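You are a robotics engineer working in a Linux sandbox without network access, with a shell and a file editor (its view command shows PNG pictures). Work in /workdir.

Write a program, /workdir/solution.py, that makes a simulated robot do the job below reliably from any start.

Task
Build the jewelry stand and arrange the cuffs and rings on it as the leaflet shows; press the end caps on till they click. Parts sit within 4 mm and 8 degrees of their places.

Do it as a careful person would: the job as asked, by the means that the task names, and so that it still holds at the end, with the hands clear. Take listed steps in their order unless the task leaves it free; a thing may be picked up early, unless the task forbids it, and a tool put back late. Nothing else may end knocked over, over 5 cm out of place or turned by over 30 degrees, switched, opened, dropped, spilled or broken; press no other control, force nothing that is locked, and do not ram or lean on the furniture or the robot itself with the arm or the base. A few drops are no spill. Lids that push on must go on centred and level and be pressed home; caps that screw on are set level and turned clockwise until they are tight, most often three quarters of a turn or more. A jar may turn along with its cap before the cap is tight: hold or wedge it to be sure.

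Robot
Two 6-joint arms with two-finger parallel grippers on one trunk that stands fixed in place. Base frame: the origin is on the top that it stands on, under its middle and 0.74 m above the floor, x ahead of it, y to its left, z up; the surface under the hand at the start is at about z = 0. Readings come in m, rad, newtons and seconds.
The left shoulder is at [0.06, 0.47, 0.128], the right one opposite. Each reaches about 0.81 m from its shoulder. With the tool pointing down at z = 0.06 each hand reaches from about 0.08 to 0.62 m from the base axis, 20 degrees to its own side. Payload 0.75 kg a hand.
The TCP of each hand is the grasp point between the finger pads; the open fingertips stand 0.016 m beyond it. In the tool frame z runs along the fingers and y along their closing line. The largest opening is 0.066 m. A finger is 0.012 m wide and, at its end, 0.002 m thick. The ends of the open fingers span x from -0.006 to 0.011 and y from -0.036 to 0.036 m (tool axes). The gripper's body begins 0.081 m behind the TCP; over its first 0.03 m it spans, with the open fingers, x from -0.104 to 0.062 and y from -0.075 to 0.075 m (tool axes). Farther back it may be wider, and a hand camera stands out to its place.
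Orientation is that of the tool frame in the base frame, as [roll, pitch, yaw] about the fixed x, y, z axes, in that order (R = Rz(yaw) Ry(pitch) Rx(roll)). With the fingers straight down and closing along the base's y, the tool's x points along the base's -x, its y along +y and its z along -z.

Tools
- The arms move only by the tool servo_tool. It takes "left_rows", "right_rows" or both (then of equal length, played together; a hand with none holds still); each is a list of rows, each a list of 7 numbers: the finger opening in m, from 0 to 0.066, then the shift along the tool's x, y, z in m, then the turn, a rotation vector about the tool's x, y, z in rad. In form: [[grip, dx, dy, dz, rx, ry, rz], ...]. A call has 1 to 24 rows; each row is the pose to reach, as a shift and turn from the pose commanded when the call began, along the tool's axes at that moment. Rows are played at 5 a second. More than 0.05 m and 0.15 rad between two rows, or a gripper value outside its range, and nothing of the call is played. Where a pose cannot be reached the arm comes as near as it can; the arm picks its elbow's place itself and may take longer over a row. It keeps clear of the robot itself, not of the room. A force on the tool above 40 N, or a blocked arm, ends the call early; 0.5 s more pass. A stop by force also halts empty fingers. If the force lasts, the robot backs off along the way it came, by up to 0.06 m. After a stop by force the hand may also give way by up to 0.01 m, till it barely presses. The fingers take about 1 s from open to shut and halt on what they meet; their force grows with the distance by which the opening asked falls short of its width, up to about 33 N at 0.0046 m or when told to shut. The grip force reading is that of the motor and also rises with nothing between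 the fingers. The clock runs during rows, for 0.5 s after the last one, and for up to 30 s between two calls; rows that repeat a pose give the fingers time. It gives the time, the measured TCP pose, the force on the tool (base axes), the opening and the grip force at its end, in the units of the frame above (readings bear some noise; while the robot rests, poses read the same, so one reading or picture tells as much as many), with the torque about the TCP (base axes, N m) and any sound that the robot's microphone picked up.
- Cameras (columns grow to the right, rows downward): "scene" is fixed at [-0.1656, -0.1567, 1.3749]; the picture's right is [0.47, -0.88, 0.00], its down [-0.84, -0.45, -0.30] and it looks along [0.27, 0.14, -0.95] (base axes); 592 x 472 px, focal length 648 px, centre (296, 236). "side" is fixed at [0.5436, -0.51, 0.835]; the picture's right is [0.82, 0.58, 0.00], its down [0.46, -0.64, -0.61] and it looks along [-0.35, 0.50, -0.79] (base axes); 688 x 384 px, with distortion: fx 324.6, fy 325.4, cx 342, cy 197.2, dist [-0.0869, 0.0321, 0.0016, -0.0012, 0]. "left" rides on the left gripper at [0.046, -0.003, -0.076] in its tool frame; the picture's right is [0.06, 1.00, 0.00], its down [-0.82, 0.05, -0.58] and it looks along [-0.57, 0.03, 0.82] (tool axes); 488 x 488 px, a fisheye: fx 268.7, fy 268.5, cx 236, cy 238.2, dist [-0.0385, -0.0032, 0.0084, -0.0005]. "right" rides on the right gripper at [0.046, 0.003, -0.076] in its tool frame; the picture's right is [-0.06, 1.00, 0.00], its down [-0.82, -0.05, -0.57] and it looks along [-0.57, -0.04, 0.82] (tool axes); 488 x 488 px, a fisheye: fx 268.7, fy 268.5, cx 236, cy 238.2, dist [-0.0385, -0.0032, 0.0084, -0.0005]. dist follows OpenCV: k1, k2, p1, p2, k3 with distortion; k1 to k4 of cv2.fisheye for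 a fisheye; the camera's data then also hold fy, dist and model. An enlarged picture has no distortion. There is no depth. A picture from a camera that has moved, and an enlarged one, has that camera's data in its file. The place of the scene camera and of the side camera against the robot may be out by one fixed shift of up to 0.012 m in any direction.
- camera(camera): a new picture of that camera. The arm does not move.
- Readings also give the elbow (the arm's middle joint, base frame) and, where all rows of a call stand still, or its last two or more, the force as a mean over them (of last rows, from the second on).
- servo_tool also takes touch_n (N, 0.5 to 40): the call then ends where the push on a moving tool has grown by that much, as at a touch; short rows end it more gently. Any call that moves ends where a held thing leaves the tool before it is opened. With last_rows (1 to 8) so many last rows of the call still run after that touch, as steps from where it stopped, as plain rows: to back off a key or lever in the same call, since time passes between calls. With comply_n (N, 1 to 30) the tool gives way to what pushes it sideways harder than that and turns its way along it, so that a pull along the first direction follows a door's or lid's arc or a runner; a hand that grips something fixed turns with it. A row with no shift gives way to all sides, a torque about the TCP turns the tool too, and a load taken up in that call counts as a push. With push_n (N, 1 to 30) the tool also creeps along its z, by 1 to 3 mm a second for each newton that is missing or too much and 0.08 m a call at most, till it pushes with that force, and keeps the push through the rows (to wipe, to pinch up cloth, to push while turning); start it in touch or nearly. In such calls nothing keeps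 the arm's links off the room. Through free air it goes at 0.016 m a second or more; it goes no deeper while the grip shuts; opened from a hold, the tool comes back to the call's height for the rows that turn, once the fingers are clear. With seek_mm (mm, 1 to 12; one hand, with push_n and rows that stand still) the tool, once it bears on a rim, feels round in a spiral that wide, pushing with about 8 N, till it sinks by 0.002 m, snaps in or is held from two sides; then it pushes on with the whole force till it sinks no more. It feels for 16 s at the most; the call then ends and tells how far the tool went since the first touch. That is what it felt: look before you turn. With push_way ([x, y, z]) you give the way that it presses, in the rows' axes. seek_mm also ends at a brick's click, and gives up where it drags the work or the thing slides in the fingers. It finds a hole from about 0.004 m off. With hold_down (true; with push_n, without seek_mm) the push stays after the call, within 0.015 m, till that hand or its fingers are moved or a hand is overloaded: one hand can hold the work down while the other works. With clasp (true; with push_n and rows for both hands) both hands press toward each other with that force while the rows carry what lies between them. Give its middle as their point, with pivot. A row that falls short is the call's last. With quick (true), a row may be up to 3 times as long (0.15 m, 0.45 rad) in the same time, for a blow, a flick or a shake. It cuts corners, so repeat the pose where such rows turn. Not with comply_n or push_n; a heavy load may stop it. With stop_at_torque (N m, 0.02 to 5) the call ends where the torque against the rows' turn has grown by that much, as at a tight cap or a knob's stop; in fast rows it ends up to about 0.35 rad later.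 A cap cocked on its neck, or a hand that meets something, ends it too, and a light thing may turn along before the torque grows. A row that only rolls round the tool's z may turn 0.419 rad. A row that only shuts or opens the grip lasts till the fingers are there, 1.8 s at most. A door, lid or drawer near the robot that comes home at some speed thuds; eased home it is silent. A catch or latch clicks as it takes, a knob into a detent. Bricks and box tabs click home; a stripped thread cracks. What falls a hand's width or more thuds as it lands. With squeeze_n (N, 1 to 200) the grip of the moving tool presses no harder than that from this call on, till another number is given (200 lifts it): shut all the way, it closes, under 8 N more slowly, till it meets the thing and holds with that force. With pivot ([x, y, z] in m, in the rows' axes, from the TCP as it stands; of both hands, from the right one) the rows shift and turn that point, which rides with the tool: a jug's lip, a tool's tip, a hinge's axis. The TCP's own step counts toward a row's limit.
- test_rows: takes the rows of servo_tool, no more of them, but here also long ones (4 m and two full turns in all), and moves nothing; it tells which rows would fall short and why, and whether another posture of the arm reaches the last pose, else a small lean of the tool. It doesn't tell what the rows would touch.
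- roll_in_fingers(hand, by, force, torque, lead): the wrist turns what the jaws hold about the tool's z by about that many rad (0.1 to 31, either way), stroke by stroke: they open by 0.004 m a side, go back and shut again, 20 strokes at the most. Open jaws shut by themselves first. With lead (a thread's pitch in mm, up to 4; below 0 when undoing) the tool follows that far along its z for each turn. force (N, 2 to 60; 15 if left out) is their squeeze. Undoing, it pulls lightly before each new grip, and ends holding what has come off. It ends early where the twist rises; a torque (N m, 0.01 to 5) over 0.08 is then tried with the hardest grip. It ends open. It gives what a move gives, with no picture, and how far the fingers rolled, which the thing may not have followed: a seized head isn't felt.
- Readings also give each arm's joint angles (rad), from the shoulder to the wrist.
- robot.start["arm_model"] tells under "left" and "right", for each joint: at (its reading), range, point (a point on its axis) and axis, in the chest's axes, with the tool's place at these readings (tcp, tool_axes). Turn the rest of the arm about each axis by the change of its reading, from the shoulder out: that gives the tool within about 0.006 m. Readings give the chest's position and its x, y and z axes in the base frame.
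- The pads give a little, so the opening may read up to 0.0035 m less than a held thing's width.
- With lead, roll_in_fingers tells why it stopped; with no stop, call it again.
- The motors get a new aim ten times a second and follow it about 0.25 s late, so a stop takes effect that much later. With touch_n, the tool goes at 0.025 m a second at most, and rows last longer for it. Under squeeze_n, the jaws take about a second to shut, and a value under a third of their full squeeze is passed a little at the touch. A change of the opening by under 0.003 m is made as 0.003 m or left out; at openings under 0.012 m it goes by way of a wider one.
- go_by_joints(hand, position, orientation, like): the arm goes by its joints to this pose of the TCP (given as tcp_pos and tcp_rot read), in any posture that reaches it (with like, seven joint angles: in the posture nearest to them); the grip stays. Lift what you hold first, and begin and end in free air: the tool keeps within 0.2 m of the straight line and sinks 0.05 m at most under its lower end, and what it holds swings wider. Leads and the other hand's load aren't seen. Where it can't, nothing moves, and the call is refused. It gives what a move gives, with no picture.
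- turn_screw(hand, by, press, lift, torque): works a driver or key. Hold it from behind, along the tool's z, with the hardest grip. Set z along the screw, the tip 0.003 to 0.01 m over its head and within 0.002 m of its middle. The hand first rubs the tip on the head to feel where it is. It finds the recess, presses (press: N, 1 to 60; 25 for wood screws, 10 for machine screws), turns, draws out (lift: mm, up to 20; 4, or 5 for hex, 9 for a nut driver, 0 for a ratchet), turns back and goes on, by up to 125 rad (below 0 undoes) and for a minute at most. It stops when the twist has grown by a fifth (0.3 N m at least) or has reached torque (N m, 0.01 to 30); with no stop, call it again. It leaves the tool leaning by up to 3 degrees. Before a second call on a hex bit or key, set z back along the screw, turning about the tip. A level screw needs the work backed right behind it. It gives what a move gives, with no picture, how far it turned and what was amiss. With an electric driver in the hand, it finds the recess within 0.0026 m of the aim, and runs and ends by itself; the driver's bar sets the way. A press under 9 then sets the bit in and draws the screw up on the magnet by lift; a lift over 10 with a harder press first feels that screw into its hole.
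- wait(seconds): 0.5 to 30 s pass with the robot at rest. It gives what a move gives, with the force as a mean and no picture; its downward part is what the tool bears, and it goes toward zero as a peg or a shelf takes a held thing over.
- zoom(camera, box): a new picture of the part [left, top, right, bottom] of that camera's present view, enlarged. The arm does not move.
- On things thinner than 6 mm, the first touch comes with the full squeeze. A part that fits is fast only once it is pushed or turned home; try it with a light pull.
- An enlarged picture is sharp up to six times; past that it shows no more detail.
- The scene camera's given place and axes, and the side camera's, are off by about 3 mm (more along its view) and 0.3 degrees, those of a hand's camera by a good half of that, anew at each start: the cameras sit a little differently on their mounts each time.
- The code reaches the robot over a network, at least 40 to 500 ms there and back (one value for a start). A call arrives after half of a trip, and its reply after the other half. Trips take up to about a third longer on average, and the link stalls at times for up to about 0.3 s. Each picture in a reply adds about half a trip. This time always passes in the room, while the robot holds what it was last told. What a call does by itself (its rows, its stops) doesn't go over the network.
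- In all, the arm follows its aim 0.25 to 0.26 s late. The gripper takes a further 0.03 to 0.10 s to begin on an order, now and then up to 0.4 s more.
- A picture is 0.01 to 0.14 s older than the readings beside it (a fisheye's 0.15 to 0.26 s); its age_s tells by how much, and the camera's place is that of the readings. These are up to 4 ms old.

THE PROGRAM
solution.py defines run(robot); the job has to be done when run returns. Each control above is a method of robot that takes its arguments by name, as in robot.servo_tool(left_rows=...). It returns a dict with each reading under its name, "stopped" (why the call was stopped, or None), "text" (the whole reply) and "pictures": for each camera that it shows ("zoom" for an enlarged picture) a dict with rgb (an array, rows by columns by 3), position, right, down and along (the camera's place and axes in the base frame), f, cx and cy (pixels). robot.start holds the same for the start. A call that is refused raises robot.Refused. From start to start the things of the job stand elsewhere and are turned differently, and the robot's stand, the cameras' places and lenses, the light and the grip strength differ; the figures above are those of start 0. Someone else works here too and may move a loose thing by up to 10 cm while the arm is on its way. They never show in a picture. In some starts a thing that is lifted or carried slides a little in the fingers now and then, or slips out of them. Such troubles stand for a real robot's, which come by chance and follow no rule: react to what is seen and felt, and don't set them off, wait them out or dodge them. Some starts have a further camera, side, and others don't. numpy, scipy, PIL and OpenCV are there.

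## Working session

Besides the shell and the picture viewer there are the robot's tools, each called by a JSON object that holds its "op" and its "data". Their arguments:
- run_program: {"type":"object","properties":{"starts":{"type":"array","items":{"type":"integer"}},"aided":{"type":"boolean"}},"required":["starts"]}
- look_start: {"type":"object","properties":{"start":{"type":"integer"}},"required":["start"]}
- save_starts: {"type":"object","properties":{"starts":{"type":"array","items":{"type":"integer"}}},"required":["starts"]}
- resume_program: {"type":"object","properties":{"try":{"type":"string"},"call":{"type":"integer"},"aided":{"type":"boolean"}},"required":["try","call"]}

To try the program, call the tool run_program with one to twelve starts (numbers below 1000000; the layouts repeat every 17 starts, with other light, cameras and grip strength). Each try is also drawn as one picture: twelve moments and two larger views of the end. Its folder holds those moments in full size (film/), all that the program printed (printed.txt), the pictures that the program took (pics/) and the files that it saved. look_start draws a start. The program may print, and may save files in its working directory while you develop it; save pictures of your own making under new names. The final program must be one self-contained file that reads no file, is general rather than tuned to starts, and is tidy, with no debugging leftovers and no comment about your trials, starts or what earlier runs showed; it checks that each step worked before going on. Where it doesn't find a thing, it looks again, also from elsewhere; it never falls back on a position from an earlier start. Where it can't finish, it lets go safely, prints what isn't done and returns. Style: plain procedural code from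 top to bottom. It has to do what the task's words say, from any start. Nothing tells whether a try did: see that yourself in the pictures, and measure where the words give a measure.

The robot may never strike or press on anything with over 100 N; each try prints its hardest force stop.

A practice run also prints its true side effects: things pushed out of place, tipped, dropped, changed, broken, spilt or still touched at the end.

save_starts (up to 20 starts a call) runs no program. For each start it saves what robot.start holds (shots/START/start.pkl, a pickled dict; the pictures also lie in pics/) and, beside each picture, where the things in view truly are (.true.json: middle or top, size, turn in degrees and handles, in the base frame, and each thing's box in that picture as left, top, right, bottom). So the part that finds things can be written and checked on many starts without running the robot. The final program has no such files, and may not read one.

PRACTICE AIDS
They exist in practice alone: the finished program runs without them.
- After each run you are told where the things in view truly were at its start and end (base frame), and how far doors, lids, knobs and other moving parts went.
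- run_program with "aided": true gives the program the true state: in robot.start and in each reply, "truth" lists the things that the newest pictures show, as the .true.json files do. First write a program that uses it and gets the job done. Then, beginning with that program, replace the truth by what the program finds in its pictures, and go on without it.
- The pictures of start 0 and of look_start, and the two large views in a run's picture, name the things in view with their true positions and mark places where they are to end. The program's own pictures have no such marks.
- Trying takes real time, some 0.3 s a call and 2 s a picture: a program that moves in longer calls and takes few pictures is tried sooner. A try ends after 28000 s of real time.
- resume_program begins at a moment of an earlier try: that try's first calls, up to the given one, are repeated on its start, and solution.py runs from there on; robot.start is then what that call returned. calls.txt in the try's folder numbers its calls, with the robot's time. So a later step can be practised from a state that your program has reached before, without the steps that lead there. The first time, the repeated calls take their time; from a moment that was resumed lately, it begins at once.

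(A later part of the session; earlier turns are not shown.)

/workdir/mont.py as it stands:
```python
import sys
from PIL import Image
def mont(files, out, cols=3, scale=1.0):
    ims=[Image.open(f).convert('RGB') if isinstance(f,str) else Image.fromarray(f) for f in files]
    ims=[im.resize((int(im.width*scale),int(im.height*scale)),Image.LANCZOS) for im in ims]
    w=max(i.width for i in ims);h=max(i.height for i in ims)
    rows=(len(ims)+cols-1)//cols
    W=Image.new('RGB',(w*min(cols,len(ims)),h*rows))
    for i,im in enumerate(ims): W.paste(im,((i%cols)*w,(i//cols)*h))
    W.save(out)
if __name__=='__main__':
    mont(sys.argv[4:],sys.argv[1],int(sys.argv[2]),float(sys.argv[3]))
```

```bash
cd /workdir && cat src/f_look.py src/z_debug.py; cat ct.py ev.py
```

```text
# ---------------------------------------------------------------------------------------- looking

def keep_to_work_area(cell, view):
    """Leaves out what a view shows beyond the free part of the table, and the arms."""
    pixels = np.indices(view["free"][::8, ::8].shape).transpose(1, 2, 0)[..., ::-1] * 8 + 4
    places = onto_level(view, pixels, 15 * MM)
    x, y, _ = np.moveaxis(apply(inv(cell["base"]), places), -1, 0)
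    inside = (x > -0.06) & (places[..., 0] < 0.23) & (np.abs(y) < 0.58) & (np.hypot(x, y) > 0.05)
    inside &= np.hypot(x - 0.06, np.abs(y) - 0.47) > 0.125
    inside &= unhidden(places.reshape(-1, 3), view["T"][:3, 3], SCREENS[-1:]).reshape(inside.shape)
    rows, columns = view["free"].shape
    view["free"] &= np.kron(inside, np.ones((8, 8), bool))[:rows, :columns]
    if view["fisheye"] is None:
        for arm in cell["arms"]:
            cover(view, view["free"], links(arm, arm["q"]))
            cover(view, view["free"], apply(true_tool(arm), np.r_[BODY, FINGER]))


def place_robot(cell, base):
    """Notes where the robot stands, and with that all the obstacles that stay where they are."""
    cell["base"] = base
    for arm in cell["arms"]:
        arm["shoulder"] = base @ SHOULDERS[arm["hand"]]
    cell["fixed"] = [solid(0, 0, -100, (900, 900, 100)), *GROUND, (LEAFLET, np.array([12, 215, 175]) * MM), *WALLS]
    cell["fixed"] += [(base @ T, size) for T, size in TRUNK]


def locate_plate(cell):
    """Finds the plate in the scene camera's picture; that gives the places of camera and robot."""
    picture = cell["robot"].camera(camera="scene")["pictures"]["scene"]
    view = make_view(picture, camera_pose(picture))
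    maps, points = edge_maps(np.sqrt(view["rgb"] + 10)), FIXTURE["points"][::3]
    trials = []
    for yaw in (0, -4, 4, -8, 8):
        shifts = lattice((230, 470, 81), (-150, 150, 101), (0, 0, 1))
        T = at(350, 0, 0, yaw)
        bins, _ = edge_bins(view, apply(T, points), FIXTURE["along"][::3] @ T[:3, :3].T)
        pixels = project(view, points @ T[:3, :3].T + shifts[:, None])
        scores = sum(sample(maps[k], pixels[:, bins == k]).sum(1) for k in np.unique(bins))
        trials.append(fit(view, FIXTURE, pose(shifts[scores.argmax()], T[:3, :3]), spread((5, 5, 9), (0.4, 0.4, 2))))
    best = max(trials, key=lambda trial: trial["support"])
    if best["support"] < 0.3:
        raise Setback("the plate isn't in sight")
    T = best["pose"]
    cell["scene"] = inv(T) @ view["T"]
    place_robot(cell, inv(pose(T[:3, 3] * [1, 1, 0], rot(2, np.arctan2(T[1, 0], T[0, 0])))))


def scene_view(cell):
    """A sharp view of the work area from the scene camera."""
    robot = cell["robot"]
    whole = robot.camera(camera="scene")["pictures"]["scene"]
    view = make_view(whole, cell["scene"])
    keep_to_work_area(cell, view)
    box = np.array(cv2.boundingRect(view["free"]), float)
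    size = np.array(view["free"].shape[::-1]) * 0.75 * MM / pixel_size(view, np.zeros(3))
    counts = np.ceil((box[2:] - size) / (0.92 * size)).astype(int) + 1
    zooms = []
    for left in np.linspace(box[0], box[0] + box[2] - size[0], counts[0]):
        for top in np.linspace(box[1], box[1] + box[3] - size[1], counts[1]):
            if view["free"][int(top):int(top + size[1]), int(left):int(left + size[0])].mean() > 0.03:
                corners = [left, top, left + size[0], top + size[1]]
                zooms.append(robot.zoom(camera="scene", box=[float(c) for c in corners])["pictures"]["zoom"])
    view = stitch(whole, zooms, cell["scene"])
    result = fit(view, FIXTURE, np.eye(4), spread((1.5, 1.5, 4), 0.3), blockers_of(cell["parts"]))
    if result["support"] > 0.3:
        cell["scene"] = view["T"] = inv(result["pose"]) @ view["T"]
    keep_to_work_area(cell, view)
    return view


def forget(part):
    part.update(pose=None, seat=None, tint=None)


def rule_out(part):
    """Forgets a part's pose, and notes that a find at this place came to nothing."""
    part["ruled out"].append(part["pose"][:3, 3])
    forget(part)


def survey(cell, least=0.27):
    """Parks the arms, checks each loose part in the scene camera's picture, and looks for the others."""
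    for arm in cell["arms"]:
        park(arm)
    view, parts = scene_view(cell), cell["parts"]
    for part in [part for part in parts if part["pose"] is not None and not part["seat"]]:
        result = refit(view, part, part["pose"], LYING, blockers_of(parts, part))
        if result["support"] + result["weakest"] < 0.7 and result["length"] > 2 * part["shape"]["radius"]:
            forget(part)
    search(view, parts, least)
    cell["surveyed"] = True


def finger_edges(opening):
    return lines([[(x, side * (y + opening / 2 / MM), z) for x, y, z in path]
                  for path in FINGER_EDGES for side in (1, -1)], 2)


def hand_picture(arm):
    note(arm, arm["robot"].wait(seconds=0.5))
    return arm["robot"].camera(camera=arm["hand"])["pictures"][arm["hand"]]


def cover_hand(view, tool, opening):
    """Leaves out what the fingers and the gripper's body hide from the hand's camera."""
    for near, far in zip(FINGER_SLICES[:-1], FINGER_SLICES[1:]):
        for side in (1, -1):
            cover(view, view["free"], apply(tool, (np.r_[near, far] + Y * opening / 2) * [1, side, 1]), 5)
    for y in range(-75, 75, 10):
        cover(view, view["free"], apply(tool, lattice((-22, 24, 2), (y, y + 10, 2), (-81, -69, 2))), 5)


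def calibrate_mount(arm):
    """Finds the camera's true place on the hand from the fingers in its picture."""
    covariance = spread(1.7, 0.25)
    for opening in (WIDE_OPEN, 40 * MM, 18 * MM):
        set_grip(arm, opening)
        picture = hand_picture(arm)
        arm.setdefault("mount", inv(SHOULDERS[arm["hand"]] @ chain(arm["q"])[2]) @ camera_pose(picture))
        result = fit(make_view(picture, arm["mount"]), finger_edges(arm["opening"]), np.eye(4), covariance)
        if result["support"] > 0.5:
            arm["mount"], covariance = inv(result["pose"]) @ arm["mount"], result["covariance"] + spread(0.3, 0.03)
    arm["grip"] = WIDE_OPEN


def landmarks(view, centre, parts, blockers):
    """The visible edges of the fixture and of some parts, as one shape with its origin at centre."""
    eye = view["T"][:3, 3]
    edges = [outline(FIXTURE, np.eye(4), eye, blockers)]
    edges += [outline(part["shape"], part["pose"], eye, [other for other in blockers if other[1] is not part["pose"]])
              for part in parts if in_view(view, part["pose"][None, :3, 3])[0]]
    points, along, _ = (np.concatenate(column) for column in zip(*edges))
    near = norm(points - eye, axis=1) < 0.45
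    return dict(points=points[near] - centre, along=along[near])


def look(arm, but=None):
    """Takes a picture with the hand's camera, and learns from the landmarks in it where the hand truly is."""
    held, parts, picture = arm["held"], arm["cell"]["parts"], hand_picture(arm)
    keep = np.r_[np.ones(18), np.full(6, np.exp(-norm(arm["q"] - arm["last look"]) / 0.5))]
    errors = arm["errors"] * keep
    doubt = arm["doubt"] * np.outer(keep, keep) + ERRORS * (1 - keep ** 2) + 0.03 * ERRORS * (keep < 1)
    tool = true_tool(arm, errors=errors)
    H = np.array([step_to(tool, T) for T in true_tool(arm, errors=errors + 1e-5 * np.eye(24))]).T / 1e-5
    view = make_view(picture, tool @ arm["mount"])
    cover_hand(view, tool, arm["opening"])
    blockers = blockers_of(parts) + ([(held["shape"], tool @ held["in hand"])] if held else [])
    marks = landmarks(view, tool[:3, 3], [p for p in parts if p["pose"] is not None and p is not but], blockers)
    prior = H @ doubt @ H.T
    tries = 4 if np.trace(prior[3:, 3:]) > DEG ** 2 else 1
    result = max((fit(view, marks, pose(tool[:3, 3]), prior) for _ in range(tries)), key=lambda r: r["support"])
    view["located"] = result["support"] > 0.4 and result["length"] > 0.1
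    if view["located"]:
        seen = pose(tool[:3, 3]) @ inv(result["pose"]) @ tool
        gain = doubt @ H.T @ inv(prior)
        errors = errors + gain @ step_to(tool, seen)
        errors[18:] += step_to(true_tool(arm, errors=errors), seen)
        doubt = doubt - gain @ (prior - result["covariance"]) @ gain.T
        tool = seen
    arm.update({"errors": errors, "doubt": (doubt + doubt.T) / 2, "last look": arm["q"]})
    return dict(view, T=tool @ arm["mount"], tool=tool, doubt=carried(H @ doubt @ H.T, -tool[:3, 3]))


def look_along(arm, point, ray, ahead, aside):
    """Looks at a point with a line of sight as near to a ray as the arm allows; None if it can't."""
    postures = vantages(arm, point, ahead, aside)
    if not len(postures):
        return None
    rays = unit(point - (true_tool(arm, postures) @ arm["mount"])[:, :3, 3])
    arm["grip"] = WIDE_OPEN
    travel(arm, postures[(rays @ ray - 0.02 * strain(postures)).argmax()])
    return look(arm)


def close_up(arm, view, point):
    """An enlarged part, round a point, of the view that the hand's camera has now."""
    middle = np.clip(project(view, point), 80, np.array(view["free"].shape[::-1]) - 80)
    reply = arm["robot"].zoom(camera=arm["hand"], box=np.r_[middle - 80, middle + 80].tolist())
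    near = dict(make_view(reply["pictures"]["zoom"], view["T"]), doubt=view["doubt"])
    slopes = (np.indices(near["free"].shape).transpose(1, 2, 0)[..., ::-1] - near["centre"]) / near["f"]
    points = apply(view["T"], np.dstack([slopes, np.ones(near["free"].shape)]))
    near["free"] &= in_view(view, points)
    return near


def calibrate(arm):
    """Looks at the plate from several sides, and at the arm's own side of the table."""
    calibrate_mount(arm)
    side = np.sign(SHOULDERS[arm["hand"]][1, 3])
    located = 0
    for x, y, share in ((-40, 60, 0.5), (-20, 20, 0.1), (-60, 0, 0.9), (-130, 260, 0.5), (-40, 100, 0.3), (0, 60, 0.7)):
        postures = vantages(arm, np.array([x, side * y, 20]) * MM, 0.19)
        if len(postures) and located < 4:
            travel(arm, postures[int(share * len(postures))])
            located += look(arm)["located"]
    park(arm)
    if located < 2:
        raise Setback(f"the {arm['hand']} hand's camera doesn't find the plate")


def hunt(cell, is_found):
    """Looks for missing parts with the hands' cameras, then less strictly from above, till is_found() says so."""
    for arm in cell["arms"]:
        side = np.sign(SHOULDERS[arm["hand"]][1, 3])
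        for x, y in ((430, 330), (400, 140), (260, 300), (250, 80), (100, 220), (300, 480)):
            postures = vantages(arm, apply(cell["base"], np.array([x, side * y, 10]) * MM), 0.18)
            if len(postures) and not is_found():
                arm["grip"] = WIDE_OPEN
                travel(arm, postures[strain(postures).argmin()])
                view = look(arm)
                keep_to_work_area(cell, view)
                search(view, cell["parts"], 0.33)
        park(arm)
    for least in (0.21, 0.15):
        if not is_found():
            survey(cell, least)


import time as _time, os as _os, pickle as _pickle, traceback as _tb
np.set_printoptions(precision=1,suppress=True,linewidth=220)
_S=dict(clock=0,truth=None,O=None,n=0,pic=0,ov=None,cell=None,f=None,t0=_time.time())
def _L(*a):
    _S['f'].write('%.0f '%_S['clock']+' '.join(str(x) for x in a)+'\n'); _S['f'].flush()
class _Spy:
    def __init__(s,r): s._r=r; s.Refused=r.Refused; s.start=r.start
    def __getattr__(s,n):
        f=getattr(s._r,n)
        def g(*a,**k):
            r=f(*a,**k); _S['clock']=r.get('clock',_S['clock']); _S['n']+=1; _S['r']=r
            if r.get('truth'): _S['truth']=r['truth']
            odd=[l for l in r['text'].split('\n') if l and not l.startswith(('clock','left_','right_','chest','left joints','right joints','head pan')) and n not in('camera','zoom')]
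            if odd or r.get('stopped'): _L('   REPLY',_S['n'],r.get('stopped'),odd)
            return r
        return g
def _things(t): return t['things'] if isinstance(t,dict) else t
def _err(part,T):
    if not _S['truth'] or _S['O'] is None or T is None: return ''
    c=apply(T,np.array([0,0,0.004*(part['kind']=='cuff')]))
    cand=[t for t in _things(_S['truth']) if part['kind'] in t['name'].replace('earring','').replace('ring cone','cone') and (part['kind'] not in('cuff','ring') or part['colour'] in t['name'])]
    if not cand: return 'no truth'
    t=min(cand,key=lambda t:norm(np.array(t['centre'])-_S['O']-c))
    return 'err%s tilt %.0f/%s'%((c-np.array(t['centre'])+_S['O'])*1e3,np.degrees(np.arccos(np.clip(T[2,2],-1,1))),t.get('tilt'))
def _p(T): return 'None' if T is None else '%s%s'%(T[:3,3]*1e3,Rotation.from_matrix(T[:3,:3]).as_euler('xyz',degrees=True).round())
def _wrap(name):
    def deco(w):
        f=globals()[name]; globals()[name]=lambda *a,**k:w(f,*a,**k)
    return deco
def _flush():
    if _S['ov'] is not None: cv2.imwrite('ov/%03d.jpg'%_S['ov'][2],_S['ov'][1][...,::-1],[cv2.IMWRITE_JPEG_QUALITY,88])
    _S['ov']=None
def _draw(view,shape,T,blockers,col):
    k=2 if view['fisheye'] is not None else 1
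    if _S['ov'] is None or _S['ov'][0] is not view['rgb']:
        _flush(); im=(255*(view['rgb']/255)**0.7).astype(np.uint8); im[view['free']==0]//=2
        _S['ov']=(view['rgb'],cv2.resize(im,None,fx=k,fy=k,interpolation=cv2.INTER_CUBIC),_S['n'])
    P=outline(shape,T,view['T'][:3,3],blockers)[0]
    for u in (project(view,P[in_view(view,P)])+0.5)*k-0.5 if len(P) else []:
        cv2.circle(_S['ov'][1],tuple(np.rint(u*16).astype(int).tolist()),10,col,-1,cv2.LINE_AA,4)
@_wrap('fit')
def _(f,view,shape,guess,cov,blockers=()):
    r=f(view,shape,guess,cov,blockers); _S['fit']=r; _S['fits']=_S.get('fits',[])[-9:]+[dict(r,_s=shape)]
    if view['fisheye'] is not None and not _S.get('searching'): _draw(view,shape,r['pose'],blockers,(0,255,0) if 'planes' in shape else (255,255,0))
    return r
@_wrap('search')
def _(f,view,parts,least):
    new=[p for p in parts if p['pose'] is None]; t=_time.process_time(); _S['searching']=1
    if view['fisheye'] is None and new: _pickle.dump(dict(rgb=view['rgb'].astype(np.uint8),T=view['T'],f=view['f'],centre=view['centre'],free=np.packbits(view['free']),known=[p['pose'] for p in parts],base=_S['cell']['base']),open('view%03d.pkl'%_S['n'],'wb'))
    f(view,parts,least); _S['searching']=0
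    _L('search',_S['n'],'%.0fs'%(_time.process_time()-t))
    for p in new: _L('   found',p['name'],_p(p['pose']),'m%.2f'%p.get('merit',0),_err(p,p['pose']))
    _draw(view,FIXTURE,np.eye(4),(),(255,255,0))
    for p in parts:
        if p['pose'] is not None: _draw(view,p['shape'],p['pose'],blockers_of(parts,p),(0,255,0))
    _flush()
@_wrap('set_up')
def _(f,robot):
    _S['cell']=f(robot); return _S['cell']
@_wrap('locate_plate')
def _(f,cell):
    f(cell); _L('plate',_p(inv(cell['base'])),_S['O'])
@_wrap('calibrate_mount')
def _(f,arm):
    f(arm); _L('mount',_p(arm['mount']),'%.2f'%_S['fit']['support'])
@_wrap('look')
def _(f,arm,but=None):
    v=f(arm,but); r=_S['fit']
    _pickle.dump(dict(png=cv2.imencode('.png',v['rgb'].astype(np.uint8))[1],free=np.packbits(v['free']),**{k:v[k] for k in('T','tool','f','centre','fisheye','doubt')},opening=arm['opening'],hand=arm['hand'],parts=[(p['name'],p['pose']) for p in arm['cell']['parts']],held=arm['held'] and (arm['held']['name'],arm['held']['in hand']),truth=_S['truth'],O=_S['O']),open('ov/%03d.pkl'%_S['n'],'wb'))
    _L('  look',_S['n'],arm['hand'][0],'sup %.2f len %.2f'%(r['support'],r['length']),'' if v['located'] else 'LOST','corr',step_to(pose(v['tool'][:3,3]),r['pose'])[3:]*1e3,(_S.get('pre',v['tool'])[:3,3]-v['tool'][:3,3])*1e3,'rest',arm['errors'][18:]*1e3); return v
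@_wrap('play')
def _(f,arm,c):
    r=f(arm,c)
    if 'shoulder' in arm: _S['pre']=true_tool(arm)
    return r
@_wrap('sight')
def _(f,arm,part):
    T=part['pose']; _S['fits']=[]; _S['g']=[]
    try: return f(arm,part)
    finally: _L('  sight',_S['n'],part['name'],' '.join('%.2f/%.2f'%(r['support'],r['weakest']) for r in _S['fits'] if r['length']<8*part['shape']['radius']*4 and 'planes' in r['_s']),'moved',step_to(T,part['pose'] if part['pose'] is not None else T)*np.r_[[1e3]*3,[57.3]*3],_p(part['pose']),_err(part,part['pose']))
@_wrap('tint_of')
def _(f,view,part,blockers):
    r=f(view,part,blockers); _L('  tint',part['name'],None if r is None else '%.2f %.2f %.2f'%tuple(r)); return r
@_wrap('is_reversed')
def _(f,view,part,blockers,margin):
    r=f(view,part,blockers,margin); _L('  flip',_S['n'],part['name'],'seated' if part['seat'] else 'side' if margin==1 else 'top','%.2f'%(_S['g'][-1]/_S['g'][-2]),r); return r
@_wrap('refit')
def _(f,*a):
    r=f(*a); _S['g']=_S.get('g',[])[-20:]+[(r['support']-.35)*r['length']+1e-9]; return r
@_wrap('aim')
def _(f,arm,target,near,view):
    part=arm['held']; T=f(arm,target,near,view); k=len(target['parents'])
    _L('  aim',' '.join('%.2f'%r['support'] for r in _S['fits'][len(_S['fits'])-k:]),'goal',step_to(target['pose'],T@part['in hand'])[:3]*1e3,_err(part,true_tool(arm)@part['in hand'])); return T
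@_wrap('sight_in_hand')
def _(f,arm,view,target):
    part=arm['held']; H=part['in hand']
    try: f(arm,view,target)
    finally: _L('  inhand',_S['n'],' '.join('%.2f'%r['support'] for r in _S['fits'][-5:]),'slid',step_to(H,part['in hand'])*np.r_[[1e3]*3,[57.3]*3],_err(part,true_tool(arm)@part['in hand']))
@_wrap('glide')
def _(f,arm,T,learn=True):
    f(arm,T,learn); e=step_to(T,true_tool(arm))*1e3; _L('      glide',_S['n'],'z%.1f'%(T[2,3]*1e3),'miss',e,'F',np.array(_S['r'][arm['hand']+'_contact_force']),*(['sag',arm['sag']*1e3,'band',arm['band']] if learn else [_err(arm['held'],true_tool(arm)@arm['held']['in hand']) if arm['held'] else '']))
@_wrap('travel')
def _(f,arm,q):
    t=_S['clock']; a=arm['adrift']; f(arm,q); _L('    travel',_S['n'],arm['hand'][0],'%.0fs'%(_S['clock']-t),'q',(q*57.3).round(),'miss',(arm['q']-q)*1e3,'resync' if a else '')
@_wrap('lower')
def _(f,arm,T,entry,*a):
    h=f(arm,T,entry,*a); p=arm['held']; _L('  lower',_S['n'],'%.1f of %.0f'%(h*1e3,entry*1e3),*([_p(true_tool(arm)@p['in hand']),_err(p,true_tool(arm)@p['in hand'])] if p else [])); return h
@_wrap('set_grip')
def _(f,arm,o):
    f(arm,o); _L('    grip %.1f -> %.1f'%(o*1e3,arm['opening']*1e3),_S['r'][arm['hand']+'_grip_force'])
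@_wrap('push_till_click')
def _(f,arm):
    g=globals()['play']; T=true_tool(arm); Q=[]
    def p(arm,c):
        g(arm,c); Q.append('%.0f:%s'%(arm['force'],(apply(true_tool(arm),TIP_CORNER)-apply(T,TIP_CORNER))*1e3))
    globals()['play']=p
    try: f(arm)
    finally: globals()['play']=g
    _L('  pressed',arm['clicked'],arm['hand'],'%.0f'%np.degrees(np.arccos(-T[2,2])),apply(T,TIP_CORNER)*1e3,*Q[::3],*Q[-2:])
@_wrap('press_home')
def _(f,cell,seat):
    _L('PRESS',_S['n']); f(cell,seat); _L('  after press',_p(seat['part']['pose']),_err(seat['part'],seat['part']['pose']))
@_wrap('measure')
def _(f,view,part,slack,blockers):
    r=f(view,part,slack,blockers); _S.setdefault('m',[]).append((part,r)); return r
@_wrap('inspect')
def _(f,cell):
    _S['m']=[]; _dump(cell); f(cell)
    for s in cell['seats']:
        p=s['part']; _L('  inspect',s['name'],is_done(s),' '.join('%.2f/%.2f/%.0f'%(r['support'],r['weakest'],r['length']/p['shape']['radius']) for q,r in _S['m'] if q is p),*([step_to(s['pose'],p['pose'])[:3]*1e3,_err(p,p['pose'])] if p['pose'] is not None else []))
def _ix(l,x): return None if x is None else [i for i,y in enumerate(l) if y is x][0]
def _dump(cell):
    _pickle.dump(dict(base=cell['base'],scene=cell['scene'],surveyed=cell['surveyed'],O=_S['O'],n=_S['n'],arms=[{k:v for k,v in a.items() if k not in('robot','cell','held')} for a in cell['arms']],
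        parts=[(p['pose'],_ix(cell['seats'],p['seat']),p['ruled out'],p['fallen']) for p in cell['parts']],seats=[(_ix(cell['parts'],s['part']),s['clicked'],s['tries']) for s in cell['seats']]),open('ov/state%04d.pkl'%_S['n'],'wb'))
def _load(cell,d):
    place_robot(cell,d['base']); cell.update(scene=d['scene'],surveyed=d['surveyed']); _S['O']=d['O']; _S['n']=d['n']
    for a,b in zip(cell['arms'],d['arms']): a.update(b)
    for p,(T,s,r,*x) in zip(cell['parts'],d['parts']): p.update({'fallen':any(x),'pose':T,'seat':None if s is None else cell['seats'][s],'ruled out':r})
    for s,(p,c,t) in zip(cell['seats'],d['seats']): s.update(part=None if p is None else cell['parts'][p],clicked=c,tries=max(t-1,0))
@_wrap('work_on')
def _(f,cell,seat):
    _dump(cell)
    if _STOP and _ix(cell['seats'],seat)>=_STOP: raise _Stop()
    f(cell,seat)
@_wrap('get_bearings')
def _(f,cell):
    if _STATE: _load(cell,_pickle.loads(__import__('base64').b64decode(_STATE)))
    else: f(cell)
class _Stop(Exception): pass
_STOP=0; _STATE=None
@_wrap('plan')
def _(f,cell,parts,seat):
    t=_time.process_time(); m=f(cell,parts,seat)
    if not m: return m
    _L('PLAN',_S['n'],m['part']['name'],m['arm']['hand'],'cost %.1f'%m['cost'],'direct' if m['target'] is seat else 'VIA '+_p(m['target']['pose']),'w%.0f'%(m['width']*1e3),'tilts %.0f %.0f'%tuple(np.degrees(np.arccos(-m[k][2,2])) for k in('take','put')),'%.1fs'%(_time.process_time()-t)); return m
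@_wrap('leave')
def _(f,arm,t):
    p=arm['held']; f(arm,t); _L('PUT',p['name'],'seated' if p['seat'] else 'loose' if t['seat'] else 'aside',_p(p['pose']))
@_wrap('succeeds')
def _(f,cell,action,*a):
    def g(*a):
        try: action(*a)
        except Setback: raise
        except _Stop: raise
        except Exception as e: _L('CRASH',repr(e),_tb.format_exc()); raise
    return f(cell,g,*a)
_init=Setback.__init__
def _sb(s,*a): _L('SETBACK',_S['n'],*a); _init(s,*a)
Setback.__init__=_sb
_real_run=run
def run(robot):
    _os.makedirs('ov',exist_ok=True); _S['f']=open('log.txt','w'); t=robot.start.get('truth')
    if t:
        _S['truth']=t; c=[x['centre'] for x in _things(t) if x['name']=='ring cone' and abs(x['centre'][2]-0.047)<0.002]
        for x,y in [(x,y) for x in (.375,.325) for y in (.06,.01,-.04)]:
            if any(abs(k[0]-x-.075)<.003 and min(abs(k[1]-y+.18),abs(k[1]-y+.235))<.002 for k in c): _S['O']=np.array([x,y,0])
    try: _real_run(_Spy(robot))
    except _Stop: pass
    except Exception as e: open('crash.txt','w').write(_tb.format_exc()); _L('CRASH',repr(e)); print('CRASH',repr(e))
    finally: _flush(); _L('END calls',_S['n'],'cpu %.0f real %.0f'%(_time.process_time(),_time.time()-_S['t0']))
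_TEST=''
@_wrap('aim')
def _(f,arm,target,near,view):
    T=f(arm,target,near,view)
    return pose((0,0.006,0))@T if 'shift' in _TEST and target.get('name')=='black cuff' and not _S.get('shifted') else T
@_wrap('straighten')
def _(f,cell,part,seat):
    _S['shifted']=1; _L('PLAN',_S['n'],'a','STR','-',part['name'],_p(part['pose'])); f(cell,part,seat)
@_wrap('hand_picture')
def _(f,arm):
    _S['whole']=f(arm); return _S['whole']
@_wrap('close_up')
def _(f,arm,view,point):
    n=_S['n']; v=f(arm,view,point); _pickle.dump(dict(zoom=_S['r']['pictures']['zoom']),open('ov/z%03d.pkl'%n,'wb')); return v
@_wrap('measure_roll')
def _(f,cell,part,c):
    f(cell,part,c); _L('  roll',part['name'],'%+.0f'%(step_to(nearest_alike(part,part['seat']['pose'],part['pose']),part['pose'])[4]/DEG),_err(part,part['pose']))
@_wrap('aim')
def _(f,arm,target,near,view):
    T=f(arm,target,near,view); p=arm['held']
    if 'roll' in _TEST and target.get('name')=='teal cuff' and not _S.get('shifted') and true_tool(arm)[2,3]-T[2,3]<0.012:
        return rolled(T@p['in hand'],14*DEG)@inv(p['in hand'])
    return T
@_wrap('let_go')
def _(f,arm):
    p=arm['held']; f(arm)
    if 'roll' in _TEST and p['name']=='teal cuff' and p['seat'] and not _S.get('shifted'): p['pose']=rolled(p['pose'],-14*DEG)
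import glob,pickle,numpy as np,sys
for r in sys.argv[1:]:
  r=glob.glob('/workdir/runs/'+r)[0]; last=None; print(r)
  for f in sorted(glob.glob(r+'/ov/[0-9]*.pkl'),key=lambda f:int(f.split('/')[-1][:-4])):
    n=int(f.split('/')[-1][:-4])
    if n<450: continue
    d=pickle.load(open(f,'rb')); T=d['truth']; T=T['things'] if isinstance(T,dict) else T
    s=[(((np.array(t['centre'])-d['O'])*1e3).round().tolist(),t['tilt']) for t in T if t['name']=='ring cone' and abs(t['centre'][0]-d['O'][0]+.042)<.01 and t['centre'][2]<0.06]
    s.sort(key=lambda x:x[0][1])
    if s!=last and s: print(n,d['held'] and d['held'][0],s); last=s
import sys,glob,pickle,numpy as np
N={'gold cuff':(35,54,93),'silver cuff':(35,18,93),'black cuff':(35,-18,93),'teal cuff':(35,-54,93),'bar':(35,0,98)}
for a in sys.argv[1:]:
  for r in sorted(glob.glob(f'/workdir/runs/{a}*')):
    fs=sorted(glob.glob(r+'/ov/[0-9]*.pkl'),key=lambda f:int(f.split('/')[-1][:-4]))
    last={}
    for f in fs[-4:]:
        d=pickle.load(open(f,'rb')); T=d['truth']
        if not T: continue
        T=T['things'] if isinstance(T,dict) else T
        for t in T:
            c=(np.array(t['centre'])-d['O'])*1e3
            if c[2]>60: last[t['name']+('' if 'cuff' in t['name'] or 'bar' in t['name'] else '+-'[int(c[1]<0)])]=(c,t)
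    print(r.split('/')[-1],' '.join('%s%s[%.0f,%.0f,%.0f]t%s'%(k[:3],k[-3:],c[0]-35,c[1]-round(c[1]/18)*18 if 'cuff' in k or 'bar' in k else c[1]-86*np.sign(c[1]),c[2],t.get('tilt')) for k,(c,t) in sorted(last.items(),key=lambda x:x[0][::-1])))
print(t)
```

```bash
cd /workdir && export OMP_NUM_THREADS=1 OPENBLAS_NUM_THREADS=1; python3 ct.py 032_start1082 032_start1078; grep -an "PLAN" runs/032_start1082/log.txt | tail -8; awk '/PLAN 6[0-9][0-9] red ring/,/PUT red ring/' runs/032_start1082/log.txt | cut -c1-200
```

```text
/workdir/runs/032_start1082
569 None [([-42.0, -25.0, 49.0], 0)]
606 None [([-42.0, -80.0, 49.0], 0), ([-42.0, -25.0, 49.0], 0)]
720 red ring [([-42.0, -80.0, 49.0], 0), ([-45.0, -25.0, 49.0], 6)]
731 None [([-42.0, -80.0, 49.0], 0), ([-46.0, -25.0, 50.0], 8)]
808 None [([-42.0, -80.0, 49.0], 0), ([-45.0, -25.0, 50.0], 8)]
/workdir/runs/032_start1078
741 None [([-42.0, -24.0, 49.0], 0)]
841 None [([-42.0, -80.0, 49.0], 0), ([-42.0, -24.0, 49.0], 0)]
882 gold ring [([-42.0, -80.0, 49.0], 0), ([-42.0, -25.0, 49.0], 0)]
984 red ring [([-42.0, -80.0, 49.0], 0), ([-42.0, -25.0, 49.0], 1)]
995 None [([-42.0, -80.0, 49.0], 0), ([-42.0, -27.0, 49.0], 6)]
1041 green ring [([-43.0, -82.0, 49.0], 5), ([-42.0, -27.0, 49.0], 5)]
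1048 None [([-42.0, -80.0, 49.0], 2), ([-42.0, -27.0, 49.0], 5)]
492:963 PLAN 495 teal cuff right cost 1.7 direct w56 tilts 20 20 0.1s
537:1048 PLAN 538 walnut cone right cost 1.3 direct w15 tilts 20 20 2.4s
574:1113 PLAN 569 walnut cone right cost 1.0 direct w15 tilts 10 10 1.6s
618:1182 PLAN 606 gold ring right cost 3.2 direct w22 tilts 10 10 3.0s
662:1262 PLAN 647 silver ring right cost 2.7 direct w22 tilts 0 0 9.0s
705:1336 PLAN 685 red ring right cost 4.2 direct w22 tilts 29 60 1.4s
754:1420 PLAN 731 green ring right cost 2.2 direct w22 tilts 0 0 4.5s
795:1489 PLAN 768 pink dish left cost 2.8 direct w50 tilts 9 10 3.0s
1336 PLAN 685 red ring right cost 4.2 direct w22 tilts 29 60 1.4s
1347     travel 687 r 11s q [ 49.   6. 123.  19.  74.  33.] miss [-5.7  2.5  0.3 -0.2  1.7 -1.6] 
1349   look 689 r sup 0.72 len 0.04 LOST corr [-0.1  0.1  0.4] [-0.4 -0.8  0.2] rest [-0. -0.  0. -0. -0. -0.]
1349   sight 689 red ring 0.82/0.78 moved [-0.1  0.  -1.1  0.   0.  -1. ] [-201.9 -298.9    9.8][ 4. 89.  8.] err[ 0.1  0.1 -1.2] tilt 89/90
1352       glide 690 z39.9 miss [ 0.5  0.7  0.2  3.9 -6.   3.3] F [-1.1 -0.4 -0.2] sag [ 0.7 -6.1  2.   3.1 -1.1  3.4] band [0.9 1.2 0.8 1.4 0.7 1.1]
1353   look 692 r sup 0.75 len 0.04 LOST corr [-0.   0.1 -0.3] [-0. -0.  0.] rest [-0. -0.  0. -0. -0. -0.]
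1353   sight 692 red ring 0.86/0.83 moved [-0.   0.2 -0.8 -0.   0.1 -0.2] [-201.9 -298.7    8.9][ 5. 90. 10.] err[ 0.1  0.3 -2.1] tilt 90/90
1356       glide 693 z39.1 miss [ 0.1 -0.4  0.4  0.7  0.5  1.9] F [-1.1 -0.7  0.2] sag [ 1.1 -5.6  2.   3.3 -1.9  4.3] band [0.8 1.2 0.8 1.4 0.6 1.2]
1356   tint red ring 1.00 0.50 -0.01
1358       glide 694 z21.3 miss [-0.2 -0.3  0.5 -1.5  2.1 -2.2] F [-0.4 -0.6 -0.5] sag [ 1.4 -5.4  2.1  3.1 -2.9  3.7] band [0.9 1.2 0.8 1.4 0.8 1.2]
1359       glide 695 z18.3 miss [ 0.4  0.   0.1  0.8 -4.8 -1.4] F [0.1 0.  0.2] sag [ 1.3 -4.5  1.7  3.7 -1.7  2.7] band [0.9 1.2 0.8 1.4 0.6 1.3]
1361     grip 0.0 -> 21.2 33.2
1364       glide 697 z61.3 miss [ 0.4  1.   0.6  5.  -1.1  2.3] F [ 0.5  0.  -0.9] err[-0.6  0.5 -1.6] tilt 90/90
1372     travel 699 r 8s q [ 81.  38.  73. -65.  70. 104.] miss [ 2.2 -2.2 11.2  5.3 -6.2  8.1] 
1373   look 701 r sup 0.66 len 0.91  corr [-3.6  1.2 -4.4] [ 0.6 -0.4 -0.4] rest [-0.4  0.1  0.1  2.6 -0.7  2.4]
1373   inhand 701 0.63 0.69 0.66 0.66 0.73 slid [-0.6 -0.   1.4 -0.  -2.9  0. ] err[ 3.9 -0.2 -0.2] tilt 2/179
1373   aim 0.82 goal [0. 0. 0.] err[ 3.9 -0.2 -0.2] tilt 2/179
1376       glide 702 z101.8 miss [-0.1  1.1 -2.   0.4  4.4  0.1] F [ 0.9  3.2 -0.1] sag [ 0.6 -5.7 -0.1  0.3  1.   0.5] band [0.8 1.2 0.6 1.1 0.5 1.3]
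1378       glide 703 z101.8 miss [ 0.4  1.1 -0.6  5.2  3.4 -1.3] F [0.6 2.7 0.2] sag [ 1.  -6.8  2.  -1.   1.8  0.2] band [0.9 1.2 0.8 1.4 0.7 1.2]
1379       glide 704 z101.8 miss [-0.2 -0.4  0.8  0.4  1.4 -1.9] F [ 0.5 -0.1  0.4] sag [ 1.  -6.2  2.1 -1.8  1.   0.6] band [0.9 1.2 0.8 1.6 0.6 1.2]
1381   look 706 r sup 0.70 len 0.89  corr [ 0.1  4.5 -0.8] [ 0.2  0.1 -0. ] rest [-0.7 -0.  -0.1  2.3 -4.1  2.7]
1381   aim 0.86 goal [0. 0. 0.] err[ 3.6 -0.5  0.3] tilt 0/177
1383       glide 707 z100.3 miss [-0.3 -0.2  1.   3.8 -2.1 -0.5] F [-0.7 -0.9 -0.4] sag [ 0.8 -5.1  0.9 -0.9  1.3 -1.2] band [0.9 1.2 0.9 1.7 0.5 1.2]
1385       glide 708 z98.8 miss [-0.6 -0.3 -1.4 -4.3 -0.2  0.7] F [ 0.   1.  -0.6] sag [ 0.4 -5.7  0.2 -0.7  0.9 -1.1] band [1.  1.2 0.9 1.8 0.6 1.2]
1386       glide 709 z96.3 miss [0.1 0.4 0.1 3.9 1.7 3.4] F [-0.8  2.1 -0.5] err[ 4.  -0.5  0.1] tilt 0/177
1388       glide 710 z93.8 miss [ 0.3 -0.6 -0.1 -2.5 -1.5 -1.7] F [ 0.5 -0.7 -0.8] err[ 3.3 -0.6  0.4] tilt 0/177
1389       glide 711 z91.3 miss [ 0.2 -1.1 -0.3 -0.9 -0.8  0.7] F [ 0.7 -0.3 -0.2] err[ 3.2 -0.1 -0.3] tilt 0/177
1391       glide 712 z79.3 miss [ 0.3 -0.2  0.5 -0.8 -1.5  0.5] F [ 1.   2.7 -0.7] err[ 3.3 -0.2  0.5] tilt 0/177
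1393       glide 713 z67.3 miss [ 0.2  0.2 -1.2 -1.3 -0.3  1.4] F [ 0.4  2.2 -0.6] err[ 3.2  0.2 -0.2] tilt 0/177
1395       glide 714 z55.3 miss [ 0.4 -0.2 -0.4 -4.  -1.1  1.8] F [ 1.5 -0.4  0.1] err[ 3.4 -0.2  0.6] tilt 0/177
1396       glide 715 z52.8 miss [ 0.5 -0.1  1.9  2.6 -5.2  0. ] F [ 0.5 -1.5  0. ] err[ 3.5 -0.1  0.5] tilt 0/177
1398       glide 716 z50.3 miss [ 0.6  0.5  2.9  5.2 -4.3 -4.7] F [0.7 1.9 0.3] err[ 3.6 -0.5 -0. ] tilt 0/177
1399       glide 717 z47.8 miss [  0.6   0.8   5.3   5.4 -14.6   4.2] F [-0.8 -0.3  3.3] err[ 3.7 -0.1 -0.1] tilt 1/178
1399   lower 717 0.3 of 44 [-41.3 -24.1  42.9][ 0. -1.  0.] err[ 3.7 -0.1 -0.1] tilt 1/178
1401       glide 718 z55.1 miss [ 1.  -0.4  0.1  2.5 -0.1 -1.9] F [-0.6  1.  -0.9] err[ 4.  -0.4 -0.1] tilt 0/177
1402   look 720 r sup 0.60 len 0.70  corr [0.4 2.2 1.7] [-1.   0.2  0.2] rest [ 0.2 -0.1 -0.2  1.6 -4.7  1.2]
1402   aim 0.52 goal [0. 0. 0.] err[ 5.  -0.6 -0.3] tilt 0/177
1405       glide 721 z55.1 miss [ 1.  -0.5  0.4 -0.7 -2.2 -4.7] F [ 0.2  1.9 -0.3] sag [ 0.8 -6.3  1.3 -0.5 -0.6 -1.2] band [1.  1.2 0.9 1.8 0.4 1.2]
1406       glide 722 z55.1 miss [ 0.7 -0.7  0.8  0.4  0.8 -1. ] F [ 0.8 -1.2 -1.7] sag [ 1.4 -5.3  0.6 -0.8 -0.4 -0.9] band [1.1 1.2 0.9 1.8 0.4 1.2]
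1408       glide 723 z55.1 miss [ 0.8 -0.5  0.5  0.4  0.8 -1. ] F [ 0.6 -0.5 -1.8] sag [ 2.  -4.8  0.3 -1.1 -0.2 -0.5] band [1.1 1.2 0.9 1.8 0.4 1.2]
1409       glide 724 z55.1 miss [ 0.8 -0.6  0.4  1.5  0.7 -0.3] F [ 1.4 -0.7 -0.9] sag [ 2.6 -3.9 -0.7 -1.   0.7 -0.8] band [1.2 1.2 1.  1.8 0.6 1.2]
1411       glide 725 z55.1 miss [ 1.   0.   0.3 -2.3 -0.1 -3.2] F [-0.4  1.8 -0.1] sag [ 3.2 -4.9  1.5 -1.7 -0.7  0.9] band [1.2 1.2 0.8 1.8 0.4 1.1]
1412       glide 726 z55.1 miss [ 1.  -1.  -0.   1.6 -2.4  0.6] F [ 2.2 -1.6 -0.1] sag [ 3.9 -3.9 -0.9  0.   0.6 -1. ] band [1.3 1.2 0.7 1.5 0.4 1. ]
1414       glide 727 z55.1 miss [ 0.7 -0.3  0.1  1.5 -2.3 -3.3] F [ 1.3 -0.1 -0.5] sag [ 4.2 -4.3 -0.5  0.7 -0.1 -2.2] band [1.3 1.1 0.6 1.6 0.4 1.1]
1416     grip 31.2 -> 31.2 0.2
1418       glide 729 z80.6 miss [-0.6 -0.5 -0.6 -0.1  1.7  2.5] F [-0.3 -0.9 -0.5] 
1420   look 731 r sup 0.67 len 0.86  corr [0.1 1.3 1.1] [ 0.7 -0.7 -0.4] rest [-0.5  0.4 -0.1  1.3 -5.3 -0. ]
1420   sight 731 red ring 0.73/0.66 moved [-2.7  0.2 -0.1  0.   0.1  0. ] [-44.  -25.   42.4][ 0. -0. -0.] err[ 1.  -0.  -0.6] tilt 0/180
1420 PUT red ring seated [-44.  -25.   42.4][ 0. -0. -0.]
```

```bash
cd /workdir && python3 mont.py /tmp/m.png 2 0.8 runs/032_start1082/ov/692.jpg runs/032_start1082/ov/701.jpg runs/032_start1082/ov/706.jpg runs/032_start1082/ov/720.jpg; cat lk.py
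```

```text
from tp import *
def looks(r,a=0,b=9999):
    for f in sorted(glob.glob(f'/workdir/runs/{r}/ov/[0-9]*.pkl'),key=lambda f:int(f.split('/')[-1][:-4])):
        n=int(f.split('/')[-1][:-4])
        if a<=n<=b: yield n,pickle.load(open(f,'rb'))
_c={}
def restore(d):
    if 'c' not in _c: _c['c']=fake(d["O"])
    cell=_c['c']; rgb=cv2.imdecode(d['png'],1)
    v=make_view(dict(rgb=rgb,f=d['f'][0],fy=d['f'][1],cx=d['centre'][0]+.5,cy=d['centre'][1]+.5,model='fisheye',dist=d['fisheye']),d['T'])
    v.update(free=np.unpackbits(d['free'])[:rgb[...,0].size].reshape(rgb.shape[:2]),doubt=d['doubt'],tool=d['tool']); held=None
    for p,(n,T) in zip(cell['parts'],d['parts']):
        p['pose']=T; p['seat']=None
        if T is not None:
            for s in cell['seats']:
                if s['name']==n and norm((s['pose']-T)[:3,3])<0.007: p['seat']=s; s['part']=p
        elif d['held'] and d['held'][0]==n and held is None: held=p; p['in hand']=d['held'][1]
    t=d['truth']; return cell,v,held,(t['things'] if isinstance(t,dict) else t)
```

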